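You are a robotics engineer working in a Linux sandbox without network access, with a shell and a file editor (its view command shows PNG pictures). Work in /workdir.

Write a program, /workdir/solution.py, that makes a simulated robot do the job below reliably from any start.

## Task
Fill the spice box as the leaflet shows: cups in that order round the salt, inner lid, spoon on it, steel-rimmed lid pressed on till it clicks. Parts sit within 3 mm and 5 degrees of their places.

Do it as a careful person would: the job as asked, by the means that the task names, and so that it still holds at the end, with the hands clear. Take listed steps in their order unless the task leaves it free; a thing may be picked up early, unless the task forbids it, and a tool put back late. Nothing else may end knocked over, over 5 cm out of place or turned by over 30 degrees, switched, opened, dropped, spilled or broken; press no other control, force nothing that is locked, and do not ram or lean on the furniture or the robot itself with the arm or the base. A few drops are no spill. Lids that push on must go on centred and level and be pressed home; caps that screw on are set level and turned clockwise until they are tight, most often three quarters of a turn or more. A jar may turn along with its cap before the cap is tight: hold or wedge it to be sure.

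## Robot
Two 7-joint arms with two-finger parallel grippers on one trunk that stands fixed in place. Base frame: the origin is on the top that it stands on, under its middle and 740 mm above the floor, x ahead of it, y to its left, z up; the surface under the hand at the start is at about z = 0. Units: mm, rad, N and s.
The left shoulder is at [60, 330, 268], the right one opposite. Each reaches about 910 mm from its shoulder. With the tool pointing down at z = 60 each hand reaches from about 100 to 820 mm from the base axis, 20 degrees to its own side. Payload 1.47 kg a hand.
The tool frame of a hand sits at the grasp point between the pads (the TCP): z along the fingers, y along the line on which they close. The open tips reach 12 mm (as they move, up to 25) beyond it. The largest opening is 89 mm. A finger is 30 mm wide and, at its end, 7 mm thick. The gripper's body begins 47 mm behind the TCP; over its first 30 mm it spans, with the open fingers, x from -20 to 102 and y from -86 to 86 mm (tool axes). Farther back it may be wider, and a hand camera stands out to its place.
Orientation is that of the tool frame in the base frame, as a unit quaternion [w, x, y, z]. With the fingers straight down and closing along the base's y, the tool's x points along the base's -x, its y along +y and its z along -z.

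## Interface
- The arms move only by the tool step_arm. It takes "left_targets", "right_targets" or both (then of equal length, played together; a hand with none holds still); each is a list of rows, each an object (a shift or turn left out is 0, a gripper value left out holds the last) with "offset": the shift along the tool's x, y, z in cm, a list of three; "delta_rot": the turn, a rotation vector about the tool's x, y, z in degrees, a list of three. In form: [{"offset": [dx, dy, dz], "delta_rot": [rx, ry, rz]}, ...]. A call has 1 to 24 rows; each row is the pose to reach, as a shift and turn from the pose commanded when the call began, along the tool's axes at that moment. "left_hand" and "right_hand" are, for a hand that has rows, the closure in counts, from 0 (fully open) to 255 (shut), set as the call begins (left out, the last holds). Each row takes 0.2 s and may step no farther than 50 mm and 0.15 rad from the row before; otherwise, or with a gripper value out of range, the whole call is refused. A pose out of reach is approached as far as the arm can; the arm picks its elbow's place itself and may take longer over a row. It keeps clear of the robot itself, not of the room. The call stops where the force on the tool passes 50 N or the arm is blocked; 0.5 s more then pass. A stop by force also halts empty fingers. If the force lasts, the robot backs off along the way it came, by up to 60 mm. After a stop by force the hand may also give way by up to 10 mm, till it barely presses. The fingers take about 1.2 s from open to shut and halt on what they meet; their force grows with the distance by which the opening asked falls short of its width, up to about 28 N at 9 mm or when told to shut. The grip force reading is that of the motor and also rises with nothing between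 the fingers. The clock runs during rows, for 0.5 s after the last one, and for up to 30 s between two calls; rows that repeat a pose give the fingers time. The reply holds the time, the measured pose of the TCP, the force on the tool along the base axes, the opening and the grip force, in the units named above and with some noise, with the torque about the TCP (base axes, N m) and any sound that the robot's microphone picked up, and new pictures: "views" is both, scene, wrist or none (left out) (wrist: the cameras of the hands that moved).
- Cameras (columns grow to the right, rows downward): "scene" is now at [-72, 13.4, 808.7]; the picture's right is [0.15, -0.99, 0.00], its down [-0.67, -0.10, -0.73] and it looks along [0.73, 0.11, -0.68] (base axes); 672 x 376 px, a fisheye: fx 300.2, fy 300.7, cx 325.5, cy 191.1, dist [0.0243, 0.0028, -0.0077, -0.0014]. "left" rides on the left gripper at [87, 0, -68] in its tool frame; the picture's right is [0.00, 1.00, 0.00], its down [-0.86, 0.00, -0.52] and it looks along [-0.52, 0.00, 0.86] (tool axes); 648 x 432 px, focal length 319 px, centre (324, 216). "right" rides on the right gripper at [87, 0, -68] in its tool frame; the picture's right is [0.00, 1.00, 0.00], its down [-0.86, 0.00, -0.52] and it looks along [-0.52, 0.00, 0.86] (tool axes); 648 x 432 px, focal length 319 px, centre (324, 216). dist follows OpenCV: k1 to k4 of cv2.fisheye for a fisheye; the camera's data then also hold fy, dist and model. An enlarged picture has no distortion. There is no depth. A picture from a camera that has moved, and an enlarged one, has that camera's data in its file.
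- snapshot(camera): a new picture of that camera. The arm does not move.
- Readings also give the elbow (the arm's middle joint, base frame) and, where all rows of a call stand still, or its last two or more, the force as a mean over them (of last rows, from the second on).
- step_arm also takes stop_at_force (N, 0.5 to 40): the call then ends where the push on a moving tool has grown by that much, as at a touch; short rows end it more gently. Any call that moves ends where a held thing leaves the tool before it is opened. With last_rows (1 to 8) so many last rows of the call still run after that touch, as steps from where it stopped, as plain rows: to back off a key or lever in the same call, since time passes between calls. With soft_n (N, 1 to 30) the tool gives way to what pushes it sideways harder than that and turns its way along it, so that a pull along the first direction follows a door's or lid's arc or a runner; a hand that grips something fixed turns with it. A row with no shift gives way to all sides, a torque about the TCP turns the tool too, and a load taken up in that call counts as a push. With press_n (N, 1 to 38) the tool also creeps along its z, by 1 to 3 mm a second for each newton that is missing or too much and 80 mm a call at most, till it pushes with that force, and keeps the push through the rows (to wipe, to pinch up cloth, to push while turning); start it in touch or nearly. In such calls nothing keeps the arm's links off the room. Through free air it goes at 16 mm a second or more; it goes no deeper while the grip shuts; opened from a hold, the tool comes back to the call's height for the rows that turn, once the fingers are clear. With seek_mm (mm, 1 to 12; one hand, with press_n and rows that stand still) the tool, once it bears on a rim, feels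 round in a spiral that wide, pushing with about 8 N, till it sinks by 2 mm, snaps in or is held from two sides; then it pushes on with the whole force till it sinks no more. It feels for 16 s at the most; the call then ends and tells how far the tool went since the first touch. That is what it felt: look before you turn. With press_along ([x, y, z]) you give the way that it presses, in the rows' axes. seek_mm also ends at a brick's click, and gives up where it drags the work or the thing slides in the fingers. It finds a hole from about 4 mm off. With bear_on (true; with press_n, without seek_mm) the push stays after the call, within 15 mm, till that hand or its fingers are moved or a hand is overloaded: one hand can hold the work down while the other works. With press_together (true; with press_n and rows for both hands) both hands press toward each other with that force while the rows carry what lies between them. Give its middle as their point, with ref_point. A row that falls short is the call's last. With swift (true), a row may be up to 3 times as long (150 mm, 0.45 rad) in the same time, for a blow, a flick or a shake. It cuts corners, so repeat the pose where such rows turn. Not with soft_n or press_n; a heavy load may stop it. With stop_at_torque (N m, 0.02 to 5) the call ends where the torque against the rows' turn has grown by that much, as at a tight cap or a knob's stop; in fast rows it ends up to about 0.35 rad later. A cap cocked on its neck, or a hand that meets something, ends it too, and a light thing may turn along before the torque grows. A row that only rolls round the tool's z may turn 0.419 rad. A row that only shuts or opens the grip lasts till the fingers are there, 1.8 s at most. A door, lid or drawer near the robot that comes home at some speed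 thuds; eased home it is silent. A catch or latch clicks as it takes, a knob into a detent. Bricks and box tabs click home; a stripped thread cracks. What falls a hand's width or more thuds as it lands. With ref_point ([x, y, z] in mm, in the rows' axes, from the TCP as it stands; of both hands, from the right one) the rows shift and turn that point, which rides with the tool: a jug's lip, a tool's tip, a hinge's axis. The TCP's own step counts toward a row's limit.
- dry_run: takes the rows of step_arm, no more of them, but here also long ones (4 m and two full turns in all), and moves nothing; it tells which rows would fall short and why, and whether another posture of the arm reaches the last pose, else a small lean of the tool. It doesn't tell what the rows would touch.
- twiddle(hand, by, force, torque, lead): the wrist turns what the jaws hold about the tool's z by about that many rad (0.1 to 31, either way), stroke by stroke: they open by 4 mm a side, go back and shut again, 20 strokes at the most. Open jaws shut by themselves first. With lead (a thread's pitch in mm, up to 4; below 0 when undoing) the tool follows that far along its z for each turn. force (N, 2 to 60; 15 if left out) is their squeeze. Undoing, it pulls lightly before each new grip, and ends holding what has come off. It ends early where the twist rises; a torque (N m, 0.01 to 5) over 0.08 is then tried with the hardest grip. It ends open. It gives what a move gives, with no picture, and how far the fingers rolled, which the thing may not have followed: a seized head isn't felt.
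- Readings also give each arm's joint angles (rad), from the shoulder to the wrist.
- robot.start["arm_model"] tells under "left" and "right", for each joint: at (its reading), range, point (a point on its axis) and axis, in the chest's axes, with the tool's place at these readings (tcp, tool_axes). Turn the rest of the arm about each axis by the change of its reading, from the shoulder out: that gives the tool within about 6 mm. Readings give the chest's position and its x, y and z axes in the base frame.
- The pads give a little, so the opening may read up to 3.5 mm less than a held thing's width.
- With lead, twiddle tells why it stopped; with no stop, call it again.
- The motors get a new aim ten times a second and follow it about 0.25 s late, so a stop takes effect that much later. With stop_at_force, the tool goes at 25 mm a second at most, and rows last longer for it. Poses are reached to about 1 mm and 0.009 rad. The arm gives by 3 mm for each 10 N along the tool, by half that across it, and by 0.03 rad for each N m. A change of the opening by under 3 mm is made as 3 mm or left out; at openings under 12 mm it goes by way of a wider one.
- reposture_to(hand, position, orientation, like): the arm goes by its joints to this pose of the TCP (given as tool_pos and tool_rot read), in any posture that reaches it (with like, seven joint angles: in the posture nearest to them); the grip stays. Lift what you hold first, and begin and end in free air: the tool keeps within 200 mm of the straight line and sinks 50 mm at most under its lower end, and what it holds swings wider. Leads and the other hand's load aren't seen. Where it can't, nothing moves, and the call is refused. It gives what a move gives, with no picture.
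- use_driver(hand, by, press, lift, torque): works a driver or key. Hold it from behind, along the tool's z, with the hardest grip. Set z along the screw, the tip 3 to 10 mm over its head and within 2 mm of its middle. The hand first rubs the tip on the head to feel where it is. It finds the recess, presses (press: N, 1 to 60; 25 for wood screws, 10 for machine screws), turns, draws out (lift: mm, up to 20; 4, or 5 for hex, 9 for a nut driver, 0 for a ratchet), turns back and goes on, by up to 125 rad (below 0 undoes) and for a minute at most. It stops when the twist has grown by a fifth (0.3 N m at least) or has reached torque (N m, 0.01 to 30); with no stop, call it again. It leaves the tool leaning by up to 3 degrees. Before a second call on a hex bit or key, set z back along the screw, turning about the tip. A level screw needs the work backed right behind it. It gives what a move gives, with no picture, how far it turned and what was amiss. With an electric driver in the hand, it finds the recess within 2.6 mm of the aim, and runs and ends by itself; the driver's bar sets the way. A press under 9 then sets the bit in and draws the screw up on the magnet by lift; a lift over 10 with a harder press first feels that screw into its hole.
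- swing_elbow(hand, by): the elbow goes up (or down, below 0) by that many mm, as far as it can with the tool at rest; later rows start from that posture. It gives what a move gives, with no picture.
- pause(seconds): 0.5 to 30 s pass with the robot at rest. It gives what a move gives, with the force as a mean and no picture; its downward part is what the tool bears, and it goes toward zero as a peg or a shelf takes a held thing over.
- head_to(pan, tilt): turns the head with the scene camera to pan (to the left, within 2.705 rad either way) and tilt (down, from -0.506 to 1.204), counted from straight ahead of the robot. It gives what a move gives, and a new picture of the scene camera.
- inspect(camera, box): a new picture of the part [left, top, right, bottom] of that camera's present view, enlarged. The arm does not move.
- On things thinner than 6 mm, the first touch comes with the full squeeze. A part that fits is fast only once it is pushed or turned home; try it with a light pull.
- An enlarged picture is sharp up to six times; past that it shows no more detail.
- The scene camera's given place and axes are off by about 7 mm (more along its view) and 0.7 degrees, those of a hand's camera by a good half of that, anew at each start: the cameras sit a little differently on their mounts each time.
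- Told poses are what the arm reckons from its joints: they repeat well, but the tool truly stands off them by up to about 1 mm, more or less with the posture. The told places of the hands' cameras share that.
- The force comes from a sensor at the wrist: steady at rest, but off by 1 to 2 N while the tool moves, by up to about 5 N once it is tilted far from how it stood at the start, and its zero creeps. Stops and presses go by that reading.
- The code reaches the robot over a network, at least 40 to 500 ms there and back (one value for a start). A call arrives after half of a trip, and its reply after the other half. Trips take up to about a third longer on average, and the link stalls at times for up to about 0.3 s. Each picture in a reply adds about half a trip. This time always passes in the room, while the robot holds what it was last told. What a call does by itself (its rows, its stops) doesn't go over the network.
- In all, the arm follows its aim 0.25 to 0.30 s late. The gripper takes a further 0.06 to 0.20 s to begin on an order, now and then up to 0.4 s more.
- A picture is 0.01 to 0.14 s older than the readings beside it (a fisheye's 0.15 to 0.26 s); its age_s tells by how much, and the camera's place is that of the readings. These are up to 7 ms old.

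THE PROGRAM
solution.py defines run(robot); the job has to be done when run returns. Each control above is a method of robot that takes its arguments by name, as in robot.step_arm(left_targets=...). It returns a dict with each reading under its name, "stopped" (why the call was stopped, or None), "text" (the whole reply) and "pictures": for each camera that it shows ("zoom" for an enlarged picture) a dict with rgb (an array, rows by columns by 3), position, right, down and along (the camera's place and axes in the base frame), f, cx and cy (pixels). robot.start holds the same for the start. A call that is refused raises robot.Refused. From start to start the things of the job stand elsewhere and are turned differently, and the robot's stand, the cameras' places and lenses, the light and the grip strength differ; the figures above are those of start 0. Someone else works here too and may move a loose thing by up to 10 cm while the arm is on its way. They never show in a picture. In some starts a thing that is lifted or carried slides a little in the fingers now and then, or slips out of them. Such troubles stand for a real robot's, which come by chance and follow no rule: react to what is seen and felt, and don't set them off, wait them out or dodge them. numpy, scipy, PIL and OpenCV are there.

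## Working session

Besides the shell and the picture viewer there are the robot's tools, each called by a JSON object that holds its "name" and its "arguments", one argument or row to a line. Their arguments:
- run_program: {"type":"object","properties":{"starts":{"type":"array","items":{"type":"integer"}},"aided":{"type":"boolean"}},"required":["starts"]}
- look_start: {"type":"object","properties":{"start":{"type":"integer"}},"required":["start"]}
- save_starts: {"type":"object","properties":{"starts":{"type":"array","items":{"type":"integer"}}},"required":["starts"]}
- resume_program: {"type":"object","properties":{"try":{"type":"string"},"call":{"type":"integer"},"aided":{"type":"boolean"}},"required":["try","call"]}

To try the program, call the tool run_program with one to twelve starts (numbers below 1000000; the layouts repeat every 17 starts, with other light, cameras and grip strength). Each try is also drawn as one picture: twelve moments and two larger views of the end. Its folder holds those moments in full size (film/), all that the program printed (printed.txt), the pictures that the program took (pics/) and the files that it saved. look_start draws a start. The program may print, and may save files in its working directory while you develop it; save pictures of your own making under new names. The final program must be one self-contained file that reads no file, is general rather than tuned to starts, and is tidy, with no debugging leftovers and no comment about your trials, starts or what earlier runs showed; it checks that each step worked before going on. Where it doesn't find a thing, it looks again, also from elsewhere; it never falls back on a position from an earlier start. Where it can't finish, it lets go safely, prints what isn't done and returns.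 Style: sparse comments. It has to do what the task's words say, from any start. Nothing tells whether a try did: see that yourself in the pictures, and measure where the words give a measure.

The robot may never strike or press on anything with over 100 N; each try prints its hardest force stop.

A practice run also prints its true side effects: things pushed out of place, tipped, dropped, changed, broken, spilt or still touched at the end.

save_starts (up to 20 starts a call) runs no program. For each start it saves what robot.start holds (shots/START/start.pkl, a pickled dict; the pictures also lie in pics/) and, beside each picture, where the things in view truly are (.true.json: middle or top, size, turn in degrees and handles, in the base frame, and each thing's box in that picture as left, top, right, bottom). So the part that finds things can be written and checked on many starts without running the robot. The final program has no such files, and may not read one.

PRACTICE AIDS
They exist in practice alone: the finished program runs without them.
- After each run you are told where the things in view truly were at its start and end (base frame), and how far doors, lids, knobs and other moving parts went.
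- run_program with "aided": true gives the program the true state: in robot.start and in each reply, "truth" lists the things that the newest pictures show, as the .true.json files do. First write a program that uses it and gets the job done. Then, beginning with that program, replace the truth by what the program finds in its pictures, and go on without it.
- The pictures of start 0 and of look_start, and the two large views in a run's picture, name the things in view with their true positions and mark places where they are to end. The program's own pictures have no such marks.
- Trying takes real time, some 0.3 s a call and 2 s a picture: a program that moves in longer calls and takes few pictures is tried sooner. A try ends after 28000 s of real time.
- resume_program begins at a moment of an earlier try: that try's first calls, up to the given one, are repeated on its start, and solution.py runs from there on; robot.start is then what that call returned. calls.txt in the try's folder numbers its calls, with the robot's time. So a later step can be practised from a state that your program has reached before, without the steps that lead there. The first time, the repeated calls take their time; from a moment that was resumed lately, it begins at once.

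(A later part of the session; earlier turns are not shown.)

```bash
cd /workdir && sed -n 561,1120p solution.py
```

```text
    @property
    def opening(self):
        return self.width + 20

    def at(self, pose):
        other = copy.copy(self)
        other.pose = pose
        return other

    def edges(self, pose, view):
        curve, kind, facing = self.curves((view.eye - pose[:3, 3]) @ pose[:3, :3])
        return np.hstack([apply(pose, curve[:, :3]), curve[:, 3:] @ pose[:3, :3].T]), kind, facing

    def steering(self, count):
        return np.ones(count, bool)

    def fitted(self, views, spread, reach=2.5, axes=np.eye(3)):
        """A copy moved onto the edges in the views; `spread` is the doubt in its shift and turn along the axes."""
        def pose(x):
            return frame(self.pos + axes @ x[:3], turn(axes @ x[3:]) @ self.pose[:3, :3])

        def model(x, view):
            curve, kind, facing = self.edges(pose(x), view)
            return curve, kind, facing & self.steering(len(curve))

        x = fit(views, model, np.zeros(6), spread, [r for r in (6, 4, 2.5) if r <= reach] + [1.5, 1.0])
        found = self.at(pose(x))
        found.quality = min(found.rate(support(view, *self.edges(found.pose, view))) for view in views)
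        return found

    def seated(self, view):
        """The best fit close to a place whose height is known."""
        return self.fitted([view], SEATED)

    def in_hand(self, view, axes):
        """The best fit of a held part, which may have slid between the pads."""
        found = []
        for slide in itertools.product((0, -4, 4), (0,), (0, 4, 8)):
            guess = self.at(shifted(self.pose, axes @ slide))
            guess.held = True
            found.append(guess.fitted([view], self.play, 4, axes))
        return max(found, key=lambda part: part.quality - 0.025 * np.linalg.norm(part.pos - self.pos))

    def search(self, view, near, within, floors=(0, BOARD)):
        """The best match within some distance of a point, over the ways in which the part may rest."""
        def merit(part):
            return part.quality + 0.05 * (part.tilt < 1.5) - 0.05 * (36 < part.tilt < 70) - max(floors[0] - 2 - part.lowest, 0) / 40

        anchor = view.onto(near, floors[-1] + 13)
        plan = Plan(view, anchor[2], anchor, within + 1.2 * self.radius + 25, self.cell)
        inside = flat(plan.grid - anchor) < within
        found = []
        if self.pose is not None and flat(view.onto(self.pos, anchor[2]) - anchor) < within:
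            found.append(self.fitted([view], FREE, 4))
        for stances, spread in self.stances():
            for floor in floors:
                scored = []
                for part, rot in stances:
                    height = floor + self.raised * (rot[2, 2] > 0.99) - (part.outline() @ rot[2]).min()
                    curve, _, facing = part.edges(frame(view.onto(anchor, height), rot), view)
                    value, place = plan.best(plan.match(curve[facing], anchor) * inside)
                    scored.append((value, part.at(frame(view.onto(place, height), rot))))
                found += [guess.fitted([view], spread, self.reach) for _, guess in sorted(scored, key=lambda s: -s[0])[:3]]
            if max(map(merit, found)) > 0.88:
                return max(found, key=merit)
        found += [guess.fitted([view], FREE) for guess in max(found, key=merit).lookalikes(view)]
        return max(found, key=merit)

    def lookalikes(self, view):
        """Other poses that show much the same edges: nearer and farther ones."""
        return [self.at(shifted(self.pose, by * unit(view.eye - self.pos))) for by in (-7, 7, 14)]

    def pinches(self, rots, point, depth):
        """Tool poses in the part's frame with the fingertips `depth` past a point."""
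        return frame(point - rots[:, :, 2] * (tip_reach(self.width) - depth), rots)

    def span(self, grip):
        return self.width

    def asides(self):
        """How it may be left on a bare spot, as (cost, number of grips to try, tilts at which it is let go)."""
        return []


class Cup(Part):
    """Its frame lies halfway up its axis."""
    colour = None
    cell = 0.8
    enough = 0.66
    play, entry = [3, 0.5, 3, 1, 4, 1], 18

    def __init__(self, big=None):
        self.big = big
        self.radius = rim_radius(big is not False) + RIM_HALF
        self.width = 2 * self.radius

    @property
    def rim(self):
        return self.pos + CUP_HEIGHT / 2 * self.pose[:3, 2]

    def curves(self, eye):
        radius, top = rim_radius(self.big), CUP_HEIGHT / 2
        mouth = eye[2] - top > 0.1 * np.linalg.norm(eye)
        foot = (radius - 4.2, -top) if between(eye, -UP) < 50 else (radius - 3.4, -16.3)
        ends = ((radius, top), (radius - 2.6, -15.0)) if mouth else ((radius + 0.45, top + 0.7), foot)
        body, facing, end_on = cone(eye, *ends, 64)
        facing[:64] |= mouth
        facing[64:96] |= eye[2] < -top
        fill = circle((top - FILL_DEPTH) * UP, radius - 1.15, 32)
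        through = fill[:, :3] + (eye - fill[:, :3]) * FILL_DEPTH / max(eye[2] - top + FILL_DEPTH, 1)
        kind = np.r_[np.full(64, RIM_HALF * mouth), np.zeros(96)]
        return np.vstack([body, fill]), kind, np.r_[facing & ~end_on, mouth & (flat(through) < radius - 1.5)]

    def steering(self, count):
        return (self.lying or self.held) | (np.arange(count) < 64)

    def rate(self, seen):
        if self.inverted:
            return 0.6 * agreement(seen, slice(64, 96), 0.6) + 0.4 * agreement(seen)
        if self.lying:
            return agreement(seen)
        return 0.7 * agreement(seen, slice(64), 0.6) + 0.3 * agreement(seen, slice(64, None), 0.1)

    def seated(self, view):
        """Steel on steel has many edges side by side, so the fit begins from several places."""
        guesses = [self.at(shifted(self.pose, step)) for step in [0 * UP, *1.5 * heading(np.arange(0, 360, 60))]]
        return max((guess.fitted([view], SEATED, 1.5) for guess in guesses), key=lambda guess: guess.quality)

    def stances(self):
        cups = [Cup(False), Cup(True)] if self.big is None else [self]
        groups = [(tilted(0), UPRIGHT), (tilted(7, 60) + tilted(16, 30) + tilted(27, 20), FREE),
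                  (tilted(84, 12), RESTING), (tilted(180), INVERTED)]
        if self.boxed:
            groups += [(tilted(tilt, 15), FREE) for tilt in (55, 115, 145)]
        return [(list(itertools.product(cups, rots)), spread) for rots, spread in groups]

    def lookalikes(self, view):
        """A rim on its own also allows the pose that is mirrored about the line of sight."""
        rot = turn(180 * unit(view.eye - self.rim)) @ self.pose[:3, :3]
        return super().lookalikes(view) + [self.at(frame(self.rim - CUP_HEIGHT / 2 * rot[:, 2], rot))] * (not self.lying)

    def spots(self, view):
        """Level rims, and other places with edges that run in all directions; none amid pale things."""
        plan = Plan(view, 25, TABLE_MIDDLE, TABLE_HALF, 2.0)
        allowed = (plan.mean(plan.pale, 64) < 0.55) * plan.clear
        anchor = np.r_[view.eye[:2], plan.z]
        ring = np.maximum(*(plan.match(circle(anchor + 15 * UP, rim_radius(big), 64), anchor) for big in (False, True)))
        rims = [at for _, at in plan.peaks(ring * allowed, 0.6, 20)]
        gy, gx = np.gradient(cv2.GaussianBlur(np.log(plan.rgb + 12), (0, 0), 0.8), axis=(0, 1))
        c, s, power = (gx * gx - gy * gy).sum(2), (2 * gx * gy).sum(2), (gx * gx + gy * gy).sum(2)
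        c, s, power = (plan.mean(layer / (power + 0.004), 28) for layer in (c, s, power))
        blobs = plan.peaks(gaussian_filter(power - np.hypot(c, s), 3) * allowed, 0.42, 20)
        return rims + [at for _, at in blobs if all(flat(at - rim) > 25 for rim in rims)]

    def grips(self):
        """By the rim, straight or pitched about the line on which the fingers close; and their costs.

        A cup that has fallen over can also be taken by its waist or its foot, or between its ends."""
        top, up = CUP_HEIGHT / 2, bearing(self.pose[2, :3])
        if self.inverted:
            ways = list(itertools.product(range(0, 360, 15), (155, -155, 145, -145, 135, -135, 180), (-5,)))
        elif self.lying:
            holds = [(pitch, top) for pitch in range(36, 61, 6)] + list(itertools.product(range(72, 135, 6), (4, -9)))
            ways = [(up + 90 + 90 * way, way * pitch, height) for way in (1, -1) for pitch, height in holds]
        else:
            pitches = (0, -12, 12, -24, 24, -34) + ((34, -44, 44, -56) if self.tilt > 12 else ())
            ways = [(side, pitch, top) for side in range(0, 360, 15) for pitch in pitches]
        _, pitches, heights = np.array(ways).T
        rots = np.array([tool_frame(side, pitch) for side, pitch, _ in ways])
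        grips = self.pinches(rots, heights[:, None] * UP, 9.0 if self.lying else CUP_HOLD)
        costs = np.minimum(abs(pitches), 60) / 15 + (heights < 0)
        if self.lying and not self.inverted:
            ends = [(tool_frame(up + 180 + lean, 90) @ turn([0, 0, roll]), side) for lean in (0, -12, 12, -24, 24)
                    for roll in (90, -90) for side in (1, -1)]
            rots = np.array([rot for rot, _ in ends])
            points = np.array([side * (self.radius - 13) * rot[:, 0] for rot, side in ends])
            grips, costs = np.r_[grips, self.pinches(rots, points, 4)], np.r_[costs, np.full(len(ends), 9)]
        return grips, costs

    def span(self, grip):
        return CUP_HEIGHT if abs(grip[2, 1]) > 0.7 else self.width

    def asides(self):
        """From a small tilt it drops onto its foot, from a large one onto its side."""
        ways = [(5 + 8 * self.detours, 14, (0, 12, 24)), (10 + 16 * self.detours, 10, (83, 95, 107)), (60, 6, (180,))]
        return ways[:1 + self.lying + self.inverted]

    def posts(self):
        lean = flat(self.pose[:3, 2])
        return [[*self.pos[:2], self.radius + 8 * np.sqrt(lean), self.rim[2] + self.radius * lean]]

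    def outline(self):
        top = CUP_HEIGHT / 2 * UP
        return np.vstack([circle(top, self.radius, 12), circle(-top, self.radius - 3.5, 12)])[:, :3]

    def colour_in(self, view):
        """Hue, brightness and graininess of the filling, if enough of it shows past the rim."""
        eye = (view.eye - self.pos) @ self.pose[:3, :3] - (CUP_HEIGHT / 2 - FILL_DEPTH) * UP
        if self.lying or between(eye, UP) > 52:
            return None
        steps = np.arange(-10, 10.1, 0.5)
        grid = np.stack(np.meshgrid(steps, steps, [CUP_HEIGHT / 2 - FILL_DEPTH]), -1)[:, :, 0]
        grid[..., :2] -= FILL_DEPTH / 2 * eye[:2] / eye[2]
        image = np.log(sample(view.smooth, view.project(apply(self.pose, grid))) + 6)
        red, green, blue = np.median(image, axis=(0, 1))
        grain = gaussian_filter(image.mean(2), 1.5) - gaussian_filter(image.mean(2), 5)
        return np.array([red - green, green - blue, green, np.log(np.median(abs(grain)) + 0.004)])


class Lid(Part):
    """Its frame lies in the middle of its foot."""
    cell, reach = 1.5, 4

    def curves(self, eye):
        knob, facing, _ = cone(eye, *self.knob, 32)
        facing[:32] = ~facing[:32]
        rings = [circle(height * UP, radius, 96) for radius, height, _ in self.rings]
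        kind = np.r_[np.ones(len(knob)), np.repeat([r[2] for r in self.rings], 96)]
        return np.vstack([knob] + rings), kind, np.r_[facing, np.ones(96 * len(rings), bool)]

    def steering(self, count):
        return np.arange(count) < 160

    def rate(self, seen):
        return np.sqrt(agreement(seen, slice(64), 0.15) * agreement(seen, slice(64, 160)))

    def stances(self):
        leaning = tilted(6, 45) + tilted(12, 36) + tilted(18, 24) + tilted(24, 20) + tilted(30, 20)
        return [([(self, rot) for rot in rots], spread) for rots, spread in ((tilted(0), LEVEL), (leaning, FREE))]

    def spots(self, view):
        """Dark grey dots of the knob's size, first those in the middle of a large circle."""
        plan = Plan(view, BOARD + 0.8 * self.height, TABLE_MIDDLE, TABLE_HALF, 2.0)
        red, _, blue = np.log(plan.rgb.transpose(2, 0, 1) + 12)
        dot, tint = plan.mean(blue, self.width / 3), abs(plan.mean(red - blue, self.width / 3))
        steps = np.rint(heading(np.arange(0, 360, 30))[:, :2] * self.width / plan.cell).astype(int)
        around = np.sort([np.roll(dot, step, (0, 1)) for step in steps], 0)[1]
        knob = (around - dot - tint) * (plan.mean(plan.clear, self.width) > 0.99)
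        anchor = np.r_[view.eye[:2], plan.z]
        ring = maximum_filter(plan.match(circle(anchor, self.rings[-1][0], 240), anchor, 0.5), 15)
        score = (knob > 0.03) * (ring + 0.2 * np.tanh(knob / 0.2))
        return [at - 0.8 * self.height * UP for _, at in plan.peaks(score, 0.05, 30)[:6]]

    def grips(self):
        rots = np.array([tool_frame(side) for side in range(0, 360, 20)])
        return self.pinches(rots, self.height * UP, self.depth), np.zeros(len(rots))

    def posts(self):
        x, y, z = self.pos
        edge = self.rings[0][1] + 1 + self.radius * flat(self.pose[:3, 2])
        return [[x, y, self.radius, z + edge], [x, y, self.width / 2, z + self.height]]

    def outline(self):
        return circle(0, self.radius, 24)[:, :3]


class InnerLid(Lid):
    name, radius, width, height, depth = 'inner lid', 98.5, 18.0, 21.0, 14.0
    play, entry = [3, 0.5, 3, 0.5, 1, 0.5], 18
    knob, rings = ((9.0, 19.6), (8.0, 4.5)), [(98.5, 8.0, 0)]

    def rate(self, seen):
        """The clear sheet hardly shows against the box, only the knob."""
        covering = self.boxed and self.pos[2] < 70 and self.tilt < 6
        return max(super().rate(seen), 0.8 * covering * agreement(seen, slice(64), 0.15))


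class OuterLid(Lid):
    name, radius, width, height, depth = 'steel-rimmed lid', 107.0, 28.3, 48.0, 18.0
    play, entry = [3, 0.7, 3, 1, 2, 1], 14
    knob, rings = ((14.0, 45.2), (13.2, 28.0)), [(94.0, 24.8, 1), (105.0, 24.5, -1)]


class Spoon(Part):
    """Its frame lies in the middle of its underside, x toward the bowl."""
    name, radius, width, height = 'spoon', 41.0, 9.0, 11.0
    entry, skim, slack, raised, drop = 10, 10.0, 1.3, 4.0, 12.0
    bowl = np.array([29.0, 0, 0])

    @property
    def opening(self):
        return self.width + (18 if self.lying else 11)

    def curves(self, eye):
        """The outlines of the bowl and the handle, then the bowl's floor, which tells which side is up."""
        bowl, outside, _ = cone(eye - self.bowl, (12.1, 11.2), (10.0, 0.0), 32)
        outside[:48] ^= np.repeat([eye[2] > self.height, eye[2] < 0], [32, 16])
        if between(eye, UP) < 55:
            outside = np.arange(64) < 32
        outside[:48] &= bowl[:48, 0] > -9
        out = unit(np.cross([1, 0, 0], eye))
        a, b = 2.2 * UP + np.outer([1, -1], 1.1 * out + [0, 3.3, 0.8] * np.tanh(8 * out))
        tail, neck, face = np.array([[-40.6, 0, 0], [17, 0, 0], [0, 0, 2 * np.tanh(4 * unit(eye)[2])]])
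        handle = [segment(a + neck, a + tail, 18), segment(a + tail + face, b + tail + face, 12), segment(b + tail, b + neck, 18)]
        floor = circle(3.2 * UP, 9.0, 24) if eye[2] > 0 else circle(0, 10.0, 24)
        shift = np.r_[self.bowl, 0, 0, 0]
        curves = np.vstack([bowl + shift, *handle, floor + shift])
        through = flat(curves[:, :3] + (eye - curves[:, :3]) * 8 / max(eye[2], 1) - self.bowl)
        sight = through[112:] < 10.3 if eye[2] > 0 else np.full(24, between(eye, -UP) < 60)
        return curves, np.zeros(136), np.r_[outside, through[64:112] > 12.5, sight]

    def rate(self, seen):
        """Bowl up it shows far better than in any other way, so a poor match counts for less then."""
        shares = [agreement(seen, slice(a, b), 0.25) for a, b in ((0, 64), (64, 112), (112, 136))]
        share = np.average(shares, weights=[2, 2, seen[1][112:].sum() > 5])
        return share if self.lying else min(share, 2 * share - 0.8)

    def stances(self):
        groups = [(np.eye(3), LEVEL)] + [(turn([0, pitch, 0]), FREE) for pitch in (11, -11)]
        groups += [(turn([0, -6, 0]) @ turn([roll, 0, 0]), RESTING) for roll in (82, -82, 180)]
        return [([(self, turn(a * UP) @ rot) for a in range(0, 360, 5)], spread) for rot, spread in groups]

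    def in_hand(self, view, axes):
        """The fingers hide too much of it; it is measured once it lies on the lid."""
        return self

    def spots(self, view):
        """Middles of long brass-coloured patches."""
        plan = Plan(view, 25, TABLE_MIDDLE, TABLE_HALF, 1.5)
        red, green, blue = plan.rgb.transpose(2, 0, 1) + 6
        brass = (green > 1.5 * blue) & (red > green) & (red < 1.6 * green) & (plan.clear > 0)
        outlines = cv2.findContours(brass.astype(np.uint8), cv2.RETR_EXTERNAL, cv2.CHAIN_APPROX_NONE)[0]
        boxes = [cv2.minAreaRect(outline)[:2] for outline in outlines]
        return [plan.place(at) for at, size in boxes if 50 < max(size) * plan.cell < 140]

    def grips(self):
        """By the handle's edges; one that lies on its side by the bowl."""
        rots = np.array([tool_frame(0), tool_frame(180)])
        if self.inverted:
            grips = [self.pinches(turn([0, pitch, 0]) @ rots, [-8, 0, -5], 0) for pitch in (132, 126)]
        elif self.lying:
            roll = -90 * np.sign(self.pose[2, 1])
            grips = [self.pinches(turn([roll, 0, 0]) @ rots, self.bowl + [x, 0, self.height / 2], 2) for x in (3, 11)]
        else:
            grips = [self.pinches(rots, [x, 0, 0], 2.5) for x in (0, -14, -28)]
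        return np.concatenate(grips), np.ravel([[2 * k, 2 * k + 1] for k in range(len(grips))])

    def asides(self):
        return [(0, 4, (72, 80) if self.inverted else (50, 58))] * self.lying

    def posts(self):
        return [[x, y, 14, z + self.height] for x, y, z in apply(self.pose, np.outer([-1, 0, 1], self.bowl))]

    def outline(self):
        return np.vstack([circle(self.bowl, 10.3, 8)[:, :3], circle(self.bowl + self.height * UP, 12, 8)[:, :3],
                          [[-41, -4.5, 0], [-41, 4.5, 0]]])


# ---------------------------------------------------------------- hands

def finger_solids(opening):
    """Corners of the fingers and their links, in the tool's frame."""
    tip, gap = tip_reach(opening), opening / 2
    finger = [[x, gap + y, z] for x in (-16, 16) for y, z in ((-1, tip + 1), (8, tip + 1), (15, tip - 12), (15, tip - 42), (-1, tip - 42))]
    link = [[x, y, z] for x in (-15, 15) for y, z in ((gap - 2, tip - 36), (gap + 26, tip - 36), (gap + 42, -50), (10, -55))]
    return [np.array(solid) * [1, side, 1] for solid in (finger, link) for side in (1, -1)]


class Hand:
    def __init__(self, robot, name):
        self.robot, self.name = robot, name
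        start = robot.start
        self.kin = Kinematics(start['arm_model'][name], np.array(start['chest position']), start['chest axes'])
        self.mount = np.zeros(6)
        self.clicked = False
        self.read(start)

    def read(self, reply):
        w, x, y, z = reply[self.name + '_tool_rot']
        self.pose = frame(reply[self.name + '_tool_pos'], Rotation.from_quat([x, y, z, w]).as_matrix())
        self.q = np.array(reply[self.name + '_joint angles'])
        self.width = reply[self.name + '_grip_width']
        self.reply = reply
        self.clicked |= any(line.startswith('heard') and ('snap' in line or 'click' in line)
                            for line in reply.get('text', '').splitlines())
        return reply

    def rows(self, poses):
        local = np.linalg.inv(self.pose) @ poses
        return {self.name + '_targets': [{'offset': (p[:3, 3] / 10).tolist(), 'delta_rot': turn_of(p[:3, :3]).tolist()}
                                         for p in local]}

    def reaches(self, poses):
        return 'fall short' not in self.robot.dry_run(**self.rows(poses))['text']

    def follow(self, poses, step=45.0, opening=None, **options):
        """Goes through the poses in straight lines; gives the reason if it was stopped."""
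        dense, last = [], self.pose
        for pose in poses:
            shift, spin = pose[:3, 3] - last[:3, 3], turn_of(pose[:3, :3] @ last[:3, :3].T)
            count = int(max(np.linalg.norm(shift) / step, np.linalg.norm(spin) / 7.5)) + 1
            dense += [frame(last[:3, 3] + t * shift, turn(t * spin) @ last[:3, :3]) for t in np.arange(1, count + 1) / count]
            last = pose
        if opening is not None:
            options[self.name + '_hand'] = int(np.clip((88.7 - opening) / 0.349, 0, 255))
        for part in np.array_split(np.array(dense), (len(dense) + 21) // 22):
            if self.read(self.robot.step_arm(**self.rows(part), **options))['stopped']:
                return self.reply['stopped']

    def grip(self, opening):
        self.follow([self.pose], opening=opening)

    def jump(self, pose, like):
        x, y, z, w = Rotation.from_matrix(pose[:3, :3]).as_quat().tolist()
        self.read(self.robot.reposture_to(hand=self.name, position=pose[:3, 3].tolist(), orientation=[w, x, y, z],
                                          like=like.tolist()))

    def raise_elbow(self):
        if abs(self.q[2]) > 0.8:
            with suppress(self.robot.Refused):
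                self.read(self.robot.swing_elbow(hand=self.name, by=200))

    def view(self, picture):
        return View(picture, self.mount, [apply(self.pose, solid) for solid in finger_solids(self.width)])

    def look(self):
        return self.view(self.robot.snapshot(camera=self.name)['pictures'][self.name])

    def zoom(self, view, point, radius):
        half = np.clip(radius * view.scale(point), view.size[1] / 12, view.size[1] / 2) * view.size / view.size[1]
        middle = np.clip(view.project(point), half, view.size - half)
        box = np.rint(np.r_[middle - half, middle + half]).astype(int).tolist()
        return self.view(self.robot.inspect(camera=self.name, box=box)['pictures']['zoom'])


# ---------------------------------------------------------------- the table

def tool_outline(opening):
    """Points on the fingers, the gripper's body, its camera and the wrist."""
    finger = finger_solids(opening)
    body = [[x, side * y, z] for side in (1, -1) for x, y, z in
            ((102, 22, -52), (102, 22, -85), (60, 30, -50), (-38, 30, -100), (0, 50, -130), (-50, 0, -200), (50, 0, -200),
             (0, 50, -220), (-45, 0, -290), (45, 0, -290), (0, 45, -290), (0, opening / 2 + 8, tip_reach(opening) + 1))]
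    return np.vstack(finger + [body])


class Room:
    """Where things stand. Until the leaflet is found, all the air that it could fill counts as taken."""

    def __init__(self, shoulders):
        self.fixed = [[*shoulder[:2], COLUMN, 330] for shoulder in shoulders] + [[0, 0, MAST, 900]]
        self.box = self.leaflet = None
        self.parts, self.free = [], np.zeros((0, 3))

    def map_out(self, views, least):
        """Finds the leaflet's front edge and the bare parts of the board."""
        plans = [Plan(view, 5, TABLE_MIDDLE, TABLE_HALF, 4.0) for view in views]
        seen = np.maximum(sum(plan.clear for plan in plans), 1)
        pale = sum((2 * plan.pale - 1) * plan.clear for plan in plans) / seen
        blue = sum((plan.rgb[..., 2] > 1.25 * plan.rgb[..., 0]) * plan.clear for plan in plans) / seen
        offsets = 4.0 * np.stack(np.meshgrid(*[np.arange(-70, 71)] * 2, [0]), -1)[:, :, 0]
        found = []
        for angle in range(-30, 31, 3):
            deep, wide = offsets @ heading(angle), abs(offsets @ heading(angle + 90))
            kernel = (abs(deep) < 30) * (wide < 260) * np.where((deep > 0) & (wide < LEAFLET_HALF), 1.0, -1.0)
            score = cv2.filter2D(pale, -1, kernel / abs(kernel).sum(), borderType=cv2.BORDER_CONSTANT)
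            found.append(plans[0].best(score) + (angle,))
        value, at, angle = max(found, key=lambda f: f[0])
        if value > least:
            self.leaflet = frame(at * [1, 1, 0], turn(angle * UP))
        bare = cv2.distanceTransform((blue > 0.8).astype(np.uint8), cv2.DIST_L2, 3) * 4 > 45
        self.free = plans[0].grid[::5, ::5][bare[::5, ::5]] * [1, 1, 0] + BOARD * UP

    def leaflet_gap(self, points):
        """The distance to the leaflet or to the wall behind it."""
        if self.leaflet is None:
            return points[..., 2] - LEAFLET_HEIGHT
        deep, wide, high = np.moveaxis(apply(np.linalg.inv(self.leaflet), points), -1, 0)
        face = (high * LEAFLET_DEPTH - deep * LEAFLET_HEIGHT) / np.hypot(LEAFLET_DEPTH, LEAFLET_HEIGHT)
        return np.minimum(np.max([face, abs(wide) - LEAFLET_HALF - 10, high - LEAFLET_HEIGHT], 0) - 5, LEAFLET_DEPTH + 10 - deep)

    def gap(self, points, without=None, floor=0.0):
        """The least distance from each set of points to anything but one part."""
        posts = self.fixed + [post for part in self.parts if part is not without for post in part.posts()]
        gaps = [self.leaflet_gap(points), 3 * (points[..., 2] - floor)]
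        if self.box is not None:
            posts = posts + [[*self.box[:2], BOX_RADIUS, self.box[2] + TRAY]]
            out = flat(points - self.box[:3])
            gaps.append(np.max([BOX_INSIDE - out, out - BOX_RADIUS - 3, points[..., 2] - self.box[2] - BOX_HEIGHT], 0))
        gaps += [np.maximum(flat(points - [x, y, 0]) - radius, points[..., 2] - top) for x, y, radius, top in posts]
        return np.min(gaps, 0).min(-1)

    def free_spots(self, part):
        """A few bare places near a part, with room all round."""
        room = self.gap(self.free[:, None] + UP, part, -1e3) if len(self.free) else np.zeros(0)
        spots = self.free[room > 0]
        posts = np.array(self.fixed + [[*self.box[:2], BOX_RADIUS, 0]]
                         + [post for other in self.parts if other is not part for post in other.posts()])
        room = (flat(spots[:, None] - posts[:, :3]) - posts[:, 2]).min(1)
        chosen = []
        for k in np.argsort(flat(spots - part.pos) / 8 - np.minimum(room, 85)):
            if room[k] > 45 and all(flat(spots[k] - other) > 60 for other in chosen):
                chosen.append(spots[k])
        return chosen[:5]


# ---------------------------------------------------------------- planning

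Move = namedtuple('Move', 'cost hand posture hover grasp path place setting')
CARRY = 80.0  # height of a carried part's underside


def over(setting, place, part):
    """The tool pose above a setting from which the part is lowered."""
    return shifted(setting, (CARRY - apply(place, part.outline())[..., 2].min(-1))[..., None] * UP)


def holds(room, hands, part):
    """Ways to take a part, as (cost, hand, posture, hover, grasp), the easiest of each arm and wrist posture."""
    grips, costs = part.grips()
    grasps = part.pose @ grips
    lean = between(grasps[:, :3, 2], -UP)
    hovers = backed(grasps, np.maximum(HOVER - grasps[:, 2, 3], 90) / np.cos(np.radians(np.minimum(lean, 60))))
    points = np.concatenate([apply(poses, tool_outline(part.opening))
                             for poses in (grasps, backed(grasps, 20), backed(grasps, 50), hovers)], 1)
    if part.skim:
        points[..., 2] = np.maximum(points[..., 2], part.lowest + part.skim)
    gap = room.gap(points, part)
    keep = (gap > 2) & (lean < 56)
    for missed in part.missed:
        costs = costs + 5 * (flat(grasps[:, :3, 3] - missed[:3, 3]) < 7) * (abs(grasps[:, :3, 1] @ missed[:3, 1]) > 0.9)
    costs = (costs + lean / 30 + np.clip(1 - gap / 16, 0, 1) * 4)[keep]
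    grasps, hovers = grasps[keep], hovers[keep]
    for hand, flipped in itertools.product(hands, (False, True)):
        if not keep.any() or flat(part.pos - hand.kin.shoulder) > (260 if flipped else 850):
            continue
        crowded = sum(np.interp(flat(part.pos - other.kin.shoulder), [180, 190, 220, 240], [15, 3, 3, 0])
                      for other in hands if other is not hand)
        low, down = hand.kin.postures(grasps, flipped)
        high, up = hand.kin.solve(hovers, low)
        cost = costs + hand.kin.strain(low) + hand.kin.strain(high) / 2 + flat(part.pos - hand.kin.shoulder) / 500 + crowded
        yield hand, [(cost[k], high[k], hovers[k], grasps[k]) for k in np.argsort(cost) if down[k] and up[k]]


def moves(room, hand, options, count, part, settings):
    """Whole moves that follow from the first few useful ways to take a part; settings(grip) lists (cost, place, tool pose)."""
    paired = ((option, list(settings(np.linalg.inv(part.pose) @ option[3]))) for option in options)
    rows = [(cost + extra, posture, hover, grasp, place, setting, long_way)
            for (cost, posture, hover, grasp), ends in itertools.islice(filter(lambda pair: pair[1], paired), count)
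            for extra, place, setting in ends for long_way in (0, 1)]
    if not rows:
        return []
    cost, postures, hovers, grasps, places, ends, long_way = map(np.array, zip(*rows))
    lifted = backed(grasps, max(CARRY - part.lowest, 25) / -grasps[:, 2, 2])
    paths = np.concatenate([lifted[:, None], hand.kin.paths(lifted, over(ends, places, part), long_way)], 1)
    q, alive, worst = postures.copy(), np.arange(len(rows)), np.zeros(len(rows))
    for poses in [*paths.swapaxes(0, 1), ends]:
        q[alive], ok = hand.kin.solve(poses[alive], q[alive], 12)
        alive = alive[ok]
        if not len(alive):
            return []
        worst[alive] = np.maximum(worst[alive], hand.kin.strain(q[alive]))
    cost += worst + hand.kin.strain(q) / 2 + abs(q - postures)[:, 6] / 6
    found = []
    for k in alive[np.argsort(cost[alive])][:40]:
        held = np.vstack([tool_outline(part.width), apply(np.linalg.inv(grasps[k]) @ part.pose, part.outline())])
        if room.gap(apply(paths[k], held), part).min() > 4:
            found.append(Move(cost[k], hand, postures[k], hovers[k], grasps[k], paths[k], places[k], ends[k]))
    return found
```

```bash
cd /workdir && sed -n 1121,1699p solution.py
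```

```text
# ---------------------------------------------------------------- the job

def mismatch(cup, colour):
    """How unlike each spice a cup's filling looks."""
    looks = np.array([look for _, look in SPICES.values()])
    return (((colour - looks) / [0.05, 0.05, 0.3, 0.25]) ** 2).sum(1) + 50 * (cup.big != (np.arange(9) == 0))


class Job:
    def __init__(self, robot):
        self.robot = robot
        self.hands = [Hand(robot, 'left'), Hand(robot, 'right')]
        self.room = Room([hand.kin.shoulder for hand in self.hands])
        self.cups, self.others = [], [InnerLid(), Spoon(), OuterLid()]
        self.placed = []
        self.busy = list(self.hands)
        self.holding = None
        self.clicked = False

    @property
    def filled(self):
        return [SPICES[part.name][0] for part in self.placed if isinstance(part, Cup)]

    # ------------------------------------------------------------ getting about

    def rise(self, hand, height):
        if hand.pose[2, 3] < height - 10:
            hand.follow([shifted(hand.pose, (height - hand.pose[2, 3]) * UP)])

    def swing(self, hand, pose, posture):
        """One move by the joints, if its way is clear."""
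        _, _, tcp, rot = hand.kin.forward(np.linspace(hand.q, posture, 25))
        gaps = self.room.gap(apply(frame(tcp, rot), tool_outline(hand.width)))
        if gaps.min() < min(25, gaps[0] - 2, gaps[-1] - 2):
            return False
        try:
            hand.jump(pose, posture)
        except self.robot.Refused as refusal:
            return False
        return np.linalg.norm(hand.pose - pose) < 6

    def travel(self, hand, pose, posture=None):
        """Brings an empty hand to a pose in free air, with the other arm out of the way."""
        if posture is None:
            (posture,), (ok,) = hand.kin.postures(pose[None])
            if not ok:
                return False
        for other in [other for other in self.busy if other is not hand]:
            self.park(other)
        self.busy = [hand]
        self.rise(hand, HOVER)
        return (self.swing(hand, pose, posture) or self.detour(hand, pose, posture, HIGH)
                or self.detour(hand, pose, posture, HIGH + 90))

    def detour(self, hand, pose, posture, height):
        """Goes to a pose at some height, if need be by way of places in front of the shoulder."""
        self.rise(hand, height)
        hand.raise_elbow()
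        high = shifted(pose, (height - pose[2, 3]) * UP)
        (upper,), (ok,) = hand.kin.solve(high[None], posture[None])
        for end in (None, hand.pose, pose):
            if end is not None:
                angle = np.clip(bearing(end[:3, 3] - hand.kin.shoulder), -45, 45)
                via = frame((hand.kin.shoulder + 300 * heading(angle)) * [1, 1, 0] + height * UP, tool_frame(angle))
                if not self.swing(hand, via, hand.kin.postures(via[None])[0][0]):
                    continue
            if self.swing(hand, pose, posture):
                return True
            if ok and pose[2, 3] < height - 50 and self.swing(hand, high, upper):
                hand.follow([pose])
                return np.linalg.norm(hand.pose - pose) < 6
        return False

    def park(self, hand):
        side = np.sign(hand.kin.shoulder[1])
        self.busy = [hand]
        self.travel(hand, frame([250, side * 500, HIGH], tool_frame(side * 45)))
        self.busy = []

    def look_down(self, hand, eye, side, pitch=CAMERA_PITCH):
        rot = tool_frame(side, pitch)
        return hand.look() if self.travel(hand, frame(eye - rot @ CAMERA, rot)) else None

    def nearest_hand(self, point):
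        return min(self.hands, key=lambda hand: flat(point - hand.kin.shoulder))

    # ------------------------------------------------------------ finding things

    def overviews(self, stands):
        for hand, (x, y, side) in itertools.product(self.hands, stands):
            sense = np.sign(hand.kin.shoulder[1])
            view = self.look_down(hand, np.array([x, sense * y, 480]), sense * side)
            if view is not None:
                yield hand, view

    def note_cups(self, hand, view):
        for spot in Cup().spots(view):
            if any(flat(spot - view.onto(cup.pos, 25)) < 30 and cup.quality > 0.8 for cup in self.cups):
                continue
            close = hand.zoom(view, spot, 68)
            cup = Cup().search(close, spot, 42)
            same = [other for other in self.cups if flat(other.pos - cup.pos) < 35]
            if cup.quality > max([cup.enough] + [other.quality for other in same]):
                colours = [cup.colour_in(close)] + [other.colour for other in same]
                cup.colour = next((colour for colour in colours if colour is not None), None)
                self.cups = [other for other in self.cups if other not in same] + [cup]

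    def calibrate(self, hand):
        for offset in (0, 25):
            middle = self.room.box[:3] * [1, 1, 0]
            ahead, views = bearing(middle - hand.kin.shoulder) + offset, []
            for side, pitch, out, height in ((-120, 5, 90, 265), (0, 0, 150, 215), (120, 5, 90, 265), (40, 25, 40, 330)):
                views.append(self.look_down(hand, middle + out * heading(ahead + side) + height * UP, ahead + side, pitch))
            quality, box = calibrate([view for view in views if view is not None], self.room.box)
            if quality > 0.5:
                self.room.box = box
                return
            hand.mount[:] = 0
            view = self.look_down(hand, middle + 450 * UP, ahead, 20)
            quality, box = find_box(view, levels=LEVELS) if view else (0, None)
            if quality > 0.55:
                self.room.box = box
        raise Trouble('the box could not be measured')

    def survey(self):
        for hand in self.hands:
            self.rise(hand, HIGH)
        room, views, close_ups, measured = self.room, [], [], False
        for stands, least in zip(STANDS, (0.57, 0.52, 0.45)):
            for hand, view in self.overviews(stands):
                views.append(view)
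                self.note_cups(hand, view)
                close_ups += [hand.zoom(view, spot, 75) for spot in Spoon().spots(view)]
                if room.box is None:
                    quality, box = find_box(view, levels=(-8, 0, 8))
                    room.box = box if quality > 0.6 else None
            room.map_out(views, least)
            if room.box is None or room.leaflet is None:
                continue
            if not measured:
                for hand in self.hands[::-1]:
                    self.calibrate(hand)
                measured = True
            for part in self.others:
                found = [part.search(view, spot, 20) for view in (views if isinstance(part, Lid) else close_ups)
                         for spot in part.spots(view) if self.on_table(spot)]
                best = max(found, key=lambda f: f.quality, default=part)
                part.pose, part.quality = best.pose, best.quality
            self.cups = sorted((cup for cup in self.cups if self.on_table(cup.pos)), key=lambda cup: -cup.quality)[:9]
            if len(self.cups) == 9 and all(part.quality > 0.65 for part in self.others):
                break
        if not measured:
            raise Trouble('the box or the leaflet was not found')
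        room.parts = self.cups + [part for part in self.others if part.quality > part.enough]

    def on_table(self, point):
        return flat(point - self.room.box[:3]) > BOX_RADIUS and self.room.leaflet_gap(point[None] * [1, 1, 0] + 25 * UP)[0] > 0

    def name_cups(self):
        known = [cup for cup in self.cups if cup.colour is not None]
        costs = np.array([mismatch(cup, cup.colour) for cup in known]).reshape(-1, 9)
        for row, column in zip(*linear_sum_assignment(costs)):
            known[row].name = list(SPICES)[column]

    def showing(self, view, part, pose, least):
        """The share of known edges, of empty wells and other cups, that show although a cup at this pose would hide them."""
        curve, kind, facing = box_curves(fit_box(view, self.room.box, self.filled)[1], view, self.filled)
        known = [(curve[144:], kind[144:], (facing & (kind == 0))[144:])]
        for cup in self.cups:
            if cup is not part and flat(view.onto(pose[:3, 3], cup.rim[2]) - cup.rim) < 60:
                known.append([values[:64:2] for values in cup.edges(cup.seated(view).pose, view)])
        curve, kind, facing = map(np.concatenate, zip(*known))
        hull = cv2.convexHull(view.project(apply(pose, 1.12 * part.outline())).astype(np.float32))
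        within = [cv2.pointPolygonTest(hull, tuple(uv), False) > 0 for uv in view.project(curve[:, :3])]
        behind = (curve[:, :3] - pose[:3, 3]) @ unit(pose[:3, 3] - view.eye) > -12
        agree, sight = support(view, curve, kind, facing & within & behind)
        return agree.sum() / max(sight.sum(), least)

    def sighting(self, hand, view, part, spot, within):
        """The part as it shows near a spot; its quality is 0 if it does not."""
        if not view.shows(spot[None])[0]:
            return Part()
        close = view if isinstance(part, Lid) else hand.zoom(view, spot, part.radius + within + 10)
        floors, part.boxed = (0, BOARD), flat(spot - self.room.box[:3]) < BOX_RADIUS
        lid = self.others[-1]
        if part is not lid and lid in self.room.parts and flat(spot - lid.pos) < lid.radius:
            floors = (BOARD, lid.pos[2] + WINDOW)
        if part.boxed:
            floors = self.room.box[2] + np.array([SEAT, TRAY, SEAT + CUP_HEIGHT] if isinstance(part, Cup)
                                                 else [SEAT + CUP_HEIGHT, BOX_HEIGHT])
        found = part.search(close, spot, within, floors)
        found.view = close
        if found.quality < part.enough or self.room.leaflet_gap(close.onto(found.pos[None], 25))[0] < -5:
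            return Part()
        if isinstance(part, Cup):
            sunk = close.onto(found.rim, self.room.box[2] + SEAT + CUP_HEIGHT) - found.rim
            if found.tilt < 4 and abs(sunk[2]) < 10 and flat(wells(self.room.box) - found.rim - sunk).min() < 4:
                found.pose = shifted(found.pose, sunk)  # level and over a well, it can only stand in it
            colour = found.colour_in(close)
            if colour is not None and part.name:
                costs = dict(zip(SPICES, mismatch(found, colour)))
                found.quality = 1.0 * (costs[part.name] < min(*costs.values(), 45) + 2)
            elif (any(np.linalg.norm(found.pos - other.pos) < 30 for other in self.cups if other is not part)
                  or self.showing(close, part, found.pose, 12) > found.quality - 0.2):
                return Part()
            elif colour is not None:
                found.colour = colour
        return found

    def recognise(self, hand, view, part, radius):
        """Takes over the best sighting of the part where it was or within some distance."""
        best = self.sighting(hand, view, part, part.pos, 24)
        if best.quality < part.enough + 0.12:
            cup = isinstance(part, Cup)
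            spots = part.spots(view) + [*wells(self.room.box) + 25 * UP] * cup
            for spot in sorted(spots, key=lambda spot: flat(spot - part.pos)):
                if best.quality > 0.85 or flat(spot - part.pos) > radius:
                    break
                if not cup or self.showing(view, part, frame(view.onto(spot, 55)), 24) < 0.72:
                    best = max(best, self.sighting(hand, view, part, spot, 32), key=lambda found: found.quality)
        if best.quality:
            vars(part).update(vars(best))
        return best.quality > 0

    def look_at(self, part, side):
        hand = self.nearest_hand(part.pos)
        out = part.pos - hand.kin.shoulder
        eye = (hand.kin.shoulder + np.clip(flat(out) + 70, 300, 560) * heading(bearing(out))) * [1, 1, 0]
        return hand, self.look_down(hand, eye + 400 * UP + side * heading(bearing(out) + 90) / 2, bearing(out) + side, 20)

    def locate(self, hand, part):
        """Finds a part again: from where the hand is, then from above, then anywhere."""
        if self.recognise(hand, hand.look(), part, 150):
            return
        for side in (0, 70, -70):
            hand, view = self.look_at(part, side)
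            if view and self.recognise(hand, view, part, 350):
                return
        for hand, view in self.overviews(STANDS[0]):
            if self.recognise(hand, view, part, 2000):
                return
        raise Trouble(f'the {part.name or "cup"} was not found again')

    def confirm(self, hand, part):
        """Looks whether a part that was just let go sits in its place, and else where it is."""
        view = hand.look()
        if isinstance(part, Spoon):
            self.see_box(view)
        part.pose, part.boxed = self.home(part), True
        found = part.seated(view if isinstance(part, Lid) else hand.zoom(view, part.pos, part.radius + 15))
        if found.quality < 0.85 * part.enough or not self.is_home(found):
            self.locate(hand, part)

    def see_box(self, view):
        quality, box = fit_box(view, self.room.box, self.filled)
        if quality < 0.45:
            quality, box = find_box(view, self.filled, self.room.box)
        if quality >= 0.45:
            self.room.box = box
            for part in self.placed:
                part.pose = self.home(part)
        return quality >= 0.45

    # ------------------------------------------------------------ where things go

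    def home(self, part):
        box = self.room.box
        level = SEAT + CUP_HEIGHT
        if isinstance(part, Cup):
            return frame(wells(box)[SPICES[part.name][0]] + (level - CUP_HEIGHT / 2 - TRAY) * UP)
        if isinstance(part, Spoon):
            angle = box[3] + 45 * SPOON_WELL
            return frame(box[:3] + SPOON_OFFSET * heading(angle) + (level + LID_SHEET) * UP, turn((angle + 90) * UP))
        return frame(box[:3] + (level if isinstance(part, InnerLid) else LID_SEAT) * UP)

    def is_home(self, part):
        if part.name is None or isinstance(part, OuterLid) and not self.clicked:
            return False
        off = np.linalg.inv(self.home(part)) @ part.pose
        askew = isinstance(part, Spoon) and abs(bearing(off[:3, 0])) > 3.5
        return flat(off[:3, 3]) < part.slack and abs(off[2, 3]) < 4.5 and part.tilt < 6 and not askew

    def gap_below(self, part, setting):
        """How far above its seat a part has to be let go for the fingertips to stay clear of what is there."""
        if isinstance(part, Lid):
            return 0.0
        if isinstance(part, Spoon):
            floor = SEAT + CUP_HEIGHT + LID_SHEET
        else:
            well = SPICES[part.name][0]
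            crowded = well < 8 and any((well + step) % 8 in self.filled for step in (1, -1))
            floor = SEAT + CUP_HEIGHT if crowded else TRAY
        return max(0.0, self.room.box[2] + floor + 0.5 - apply(setting, tool_outline(part.width))[:, 2].min())

    def settings_at_home(self, part, grip):
        place = self.home(part)
        tool, out = place @ grip, bearing(place[:3, 3] - self.room.box[:3])
        if isinstance(part, Spoon):
            sides = [(0, side_of(tool))]
        elif isinstance(part, Cup) and not part.big:
            sides = [(way / 120 + abs(off) / 30, out + way + off) for way in (0, 180) for off in (0, -12, 12)]
        else:
            sides = [(0, side) for side in range(0, 360, 30)]
        for cost, side in sides:
            setting = turned(tool, place[:3, 3], side - side_of(tool))
            gap = self.gap_below(part, setting)
            if gap < CUP_HOLD + 5.5 and between(setting[:3, 2], -UP) < 26:
                yield cost + max(gap - CUP_HOLD, 0) / 3, place, setting

    def settings_aside(self, part, grip, spots, tilts):
        """Ways to leave a part on a bare spot, tilted so that the hand leans less."""
        outline, along = tool_outline(part.opening), grip[:3, 2]
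        for (rank, spot), tilt in itertools.product(enumerate(spots), tilts):
            if abs(between(along, -UP) - tilt) > 62 or tilt and between(along, -UP) < 30:
                continue
            rot = turn(tilt * unit(np.cross(along + 0.01 * grip[:3, 0], -UP)))
            place = frame(spot - (part.outline() @ rot[2]).min() * UP, rot)
            lift = max(BOARD + 3.5 - apply(place @ grip, outline)[:, 2].min(), 0)
            if lift > part.drop:
                continue
            settings = turned(shifted(place, lift * UP) @ grip, spot, np.arange(0, 360, 45))
            gaps = np.minimum(*(self.room.gap(apply(poses, outline), part, BOARD) for poses in (settings, backed(settings, 50))))
            outward = bearing(spot - self.nearest_hand(spot).kin.shoulder)
            for setting in settings[gaps > 9]:
                place = setting @ np.linalg.inv(grip)
                askew = abs(wrap(bearing(place[:3, 2]) - outward)) / 60 * (tilt > 60)
                yield rank / 3 + (tilt - tilts[0]) / 12 + askew + lift / 3, place, setting

    def plans(self, part, spots):
        """Moves to the given spots; else to the part's place, or to a bare spot where it is righted. Best first."""
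        options = list(holds(self.room, self.hands, part))
        aside = partial(self.settings_aside, part, spots=spots or self.room.free_spots(part))
        goals = [(False, extra, count, partial(aside, tilts=tilts))
                 for extra, count, tilts in ([(0, 6, (0,))] if spots else part.asides())]
        if part.name and not part.lying and not spots:
            goals.append((True, 0, 40, partial(self.settings_at_home, part)))
        found = [(move.cost + extra, final, move) for final, extra, count, settings in goals
                 for hand, some in options for move in moves(self.room, hand, some, count, part, settings)]
        return [(final, move) for _, final, move in sorted(found, key=lambda plan: plan[0])]

    # ------------------------------------------------------------ moving things

    def approach(self, part, spots):
        """Brings a hand over the part, with a move that the arm can carry through."""
        failed = []
        for final, move in self.plans(part, spots):
            hand = move.hand
            alike = [abs(move.posture - other.posture) for other in failed if other.hand is hand]
            if len(failed) > 11 or any(a.max() < 0.1 for a in alike) or sum(a[:6].max() < 0.3 for a in alike) > 1:
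                continue
            if self.travel(hand, move.hover, move.posture):
                if hand.reaches([backed(move.grasp, 40), move.grasp, *move.path, move.setting]):
                    return final, move
            failed.append(move)
        if not spots:
            self.make_room(part)
        raise Trouble(f'there was no way to take the {part.name or "cup"}')

    def make_room(self, part):
        """Moves the nearest loose part a little away from one that it hems in."""
        loose = [other for other in self.room.parts if other is not part and other not in self.placed]
        for other in sorted(loose, key=lambda other: flat(other.pos - part.pos) - other.radius):
            steps = sorted(45 * heading(np.arange(0, 360, 30)), key=lambda step: -flat(other.pos + step - part.pos))[:5]
            outline = apply(other.pose, other.outline()) + 5 * UP
            spots = [np.r_[(other.pos + step)[:2], BOARD] for step in steps if self.room.gap(outline + step, other) > 3]
            if spots and flat(other.pos - part.pos) < other.radius + part.radius + 20:
                return self.shift(other, spots)

    def take(self, part, move, planned):
        """Looks once more from close by, shuts the fingers on the part and gives the grip in the part's frame."""
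        hand = move.hand
        hand.follow([backed(self.follow_up(move.grasp, planned, part), 45)], opening=part.width + 36)
        view = hand.look()
        close = view if isinstance(part, Lid) else hand.zoom(view, part.pos, part.radius + 15)
        spread = FREE if part.tilt > 2 else LEVEL if isinstance(part, Spoon) else UPRIGHT
        guesses = [part] + part.lookalikes(part.view) * (spread is FREE)
        found = max((guess.fitted([part.view, close], spread) for guess in guesses), key=lambda guess: guess.quality)
        if found.quality < 0.8 * part.enough:
            raise Trouble(f'the {part.name or "cup"} is not where it was')
        part.pose = found.pose
        grasp = self.follow_up(move.grasp, planned, part)
        hand.follow([backed(grasp, 32)], opening=part.opening)
        hand.follow([grasp], step=5, stop_at_force=4)
        arrived = np.linalg.norm(hand.pose[:3, 3] - grasp[:3, 3]) < 6
        if arrived:
            hand.grip(0)
        off = (np.linalg.inv(grasp) @ hand.pose)[:3, 3] * [1, 0, 1]  # the pads centre what they take
        grip = np.linalg.inv(part.pose) @ grasp @ frame(off)
        if not -4 - 5 * part.lying < hand.width - part.span(grip) < 3:
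            part.missed += (grasp,)
            raise Trouble(f'the fingers missed the {part.name or "cup"}' if arrived else 'the fingers met something')
        self.holding = hand, part
        return grip

    @staticmethod
    def follow_up(grasp, planned, part):
        """A grasp moved along with the part, whose turn about its own axis doesn't count if it is round."""
        rot = part.pose[:3, :3] @ planned[:3, :3].T
        if not isinstance(part, Spoon):
            rot = turn(between(planned[:3, 2], part.pose[:3, 2]) * unit(np.cross(planned[:3, 2], part.pose[:3, 2])))
        return frame(part.pos, rot) @ shifted(grasp, -planned[:3, 3])

    def carry(self, hand, part, grip, poses, **options):
        """Moves a held part and checks that it is still there."""
        stopped = hand.follow(poses, **options)
        part.pose = hand.pose @ np.linalg.inv(grip)
        if hand.width < part.span(grip) * 0.7 or 'held thing' in (stopped or ''):
            self.holding = None
            part.pose = shifted(part.pose, (25 - part.pos[2]) * UP)
            raise Trouble(f'the {part.name or "cup"} slipped out of the fingers')

    def see_grip(self, hand, view, part):
        """How the part sits in the fingers now."""
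        found = part.in_hand(view, hand.pose[:3, :3])
        if found.quality > 0.8 * part.enough:
            part.pose = found.pose
        if not isinstance(part, Lid):
            view.hide(apply(part.pose, part.outline()))
        return np.linalg.inv(part.pose) @ hand.pose

    def line_up(self, part, move):
        """Finds the tool pose that brings the part home, from pictures taken right above the place."""
        hand = move.hand
        for _ in range(3):
            view = hand.look()
            grip = self.see_grip(hand, view, part)
            self.see_box(view)
            place = self.home(part)
            setting = place @ grip
            if not isinstance(part, Spoon):
                setting = turned(setting, place[:3, 3], wrap(side_of(move.setting) - side_of(setting)))
            above = over(setting, place, part)
            if flat(above[:3, 3] - hand.pose[:3, 3]) < 12:
                return grip, setting, above
            self.carry(hand, part, grip, [above])
        raise Trouble('the box does not stay where it is')

    def put_in(self, part, move):
        """Lowers a part into its place; where it meets an edge, it is tried again a little to either side."""
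        hand = move.hand
        for nudge in (0, 2.2, -2.2, 0):
            grip, setting, above = self.line_up(part, move)
            aside = nudge * heading(side_of(setting))
            setting, above = shifted(setting, aside), shifted(above, aside)
            gap = self.gap_below(part, setting)
            entry = shifted(setting, (gap + part.entry) * UP)
            self.carry(hand, part, grip, [above, entry])
            self.carry(hand, part, grip, [entry])
            self.carry(hand, part, grip, [shifted(setting, (gap or -3) * UP)], step=2.5, stop_at_force=3)
            short = hand.pose[2, 3] - setting[2, 3] - gap
            if short < (2.5 if gap else 4):
                return
            self.carry(hand, part, grip, [above])
        raise Trouble(f'the {part.name} does not go into its place')

    def put_aside(self, part, move, grip):
        self.carry(move.hand, part, grip, [shifted(move.setting, 22 * UP)])
        self.carry(move.hand, part, grip, [move.hand.pose])
        self.carry(move.hand, part, grip, [shifted(move.setting, -4 * UP)], step=2.5, stop_at_force=3)

    def press_home(self, hand):
        for force in (15, 25, 36):
            if not hand.clicked:
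                hand.read(self.robot.step_arm(**hand.rows([hand.pose] * 8), press_n=force))
        self.clicked = hand.clicked

    def let_go(self, hand, width):
        hand.grip(width + 12)
        self.holding = None
        hand.follow([backed(hand.pose, 40)])
        away = -hand.pose[:3, 2] if between(hand.pose[:3, 2], -UP) < 28 else UP
        hand.follow([shifted(hand.pose, max(HOVER + 15 - hand.pose[2, 3], 0) * away / away[2])], opening=89)

    def shift(self, part, spots=None):
        """One attempt to bring a part to its place, or to a spot from which that is easier."""
        for _ in range(5):
            final, move = self.approach(part, spots)
            planned = part.pose
            self.locate(move.hand, part)
            if self.is_home(part):
                return
            change = np.linalg.inv(move.grasp) @ self.follow_up(move.grasp, planned, part)
            still = np.linalg.norm(move.hand.pose - move.hover) < 6
            if still and np.linalg.norm(change[:3, 3]) < 16 and np.linalg.norm(turn_of(change[:3, :3])) < 8:
                break
        else:
            raise Trouble(f'the {part.name or "cup"} could not be lined up')
        hand = move.hand
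        grip = self.take(part, move, planned)
        self.carry(hand, part, grip, [backed(hand.pose, 20)], step=10)
        self.carry(hand, part, grip, move.path, step=35)
        if final:
            hand.clicked = False
            self.put_in(part, move)
            if isinstance(part, OuterLid):
                self.press_home(hand)
            self.let_go(hand, part.width)
            part.slack = min(part.slack + 0.3, Part.slack)
            self.confirm(hand, part)
        else:
            part.detours += 1
            self.put_aside(part, move, grip)
            self.let_go(hand, part.width)
            self.locate(hand, part)

    def recover(self):
        """Sets down what is still held and lifts the hands."""
        if self.holding:
            hand, part = self.holding
            hand.follow([shifted(hand.pose, (25 - hand.pose[2, 3]) * UP)], step=5, stop_at_force=3)
            self.let_go(hand, part.width)
        for hand in self.busy:
            if hand.width < 85 or hand.pose[2, 3] < HOVER - 10:
                self.let_go(hand, max(hand.width - 6, 0))

    def work_on(self, part, done):
        troubles = 0
        for _ in range(10):
            try:
                if troubles > 1:
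                    self.look_at(part, wrap(80 * troubles, 220))
                if troubles:
                    self.locate(self.busy[0], part)
                if not done():
                    self.shift(part)
                if done():
                    return
                troubles = 0
            except Trouble as trouble:
                print('Trying again:', trouble)
                self.recover()
                troubles += 1
        raise Trouble(f'the {part.name or "cup"} could not be placed')

    def place(self, part):
        self.work_on(part, lambda: self.is_home(part))
        self.placed.append(part)

    def review(self):
        """Looks over the filled box before it is covered, and puts back any cup that has been disturbed."""
        middle = self.room.box[:3] * [1, 1, 0]
        hand = self.nearest_hand(middle)
        view = self.look_down(hand, middle + 330 * UP, bearing(middle - hand.kin.shoulder), 20)
        if view and self.see_box(view):
            for cup in self.cups:
                self.confirm(self.busy[0], cup)
                if not self.is_home(cup):
                    self.placed.remove(cup)
                    self.place(cup)

    def fill(self):
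        self.survey()
        self.name_cups()
        for cup in self.cups:
            self.work_on(cup, lambda: cup.colour is not None)
        self.name_cups()
        parts = {part.name: part for part in self.room.parts}
        for name in self.steps():
            if name not in parts:
                raise Trouble(f'the {name} was not found')
            if name == InnerLid.name:
                self.review()
            self.place(parts[name])

    def steps(self):
        return list(SPICES) + [part.name for part in self.others]


def run(robot):
    job = Job(robot)
    try:
        job.fill()
    except (Trouble, robot.Refused) as trouble:
        done = [part.name for part in job.placed]
        print(f'Stopped, because {trouble}. Not done:', ', '.join(name for name in job.steps() if name not in done))
    job.recover()
    for hand in list(job.busy):
        job.park(hand)
```

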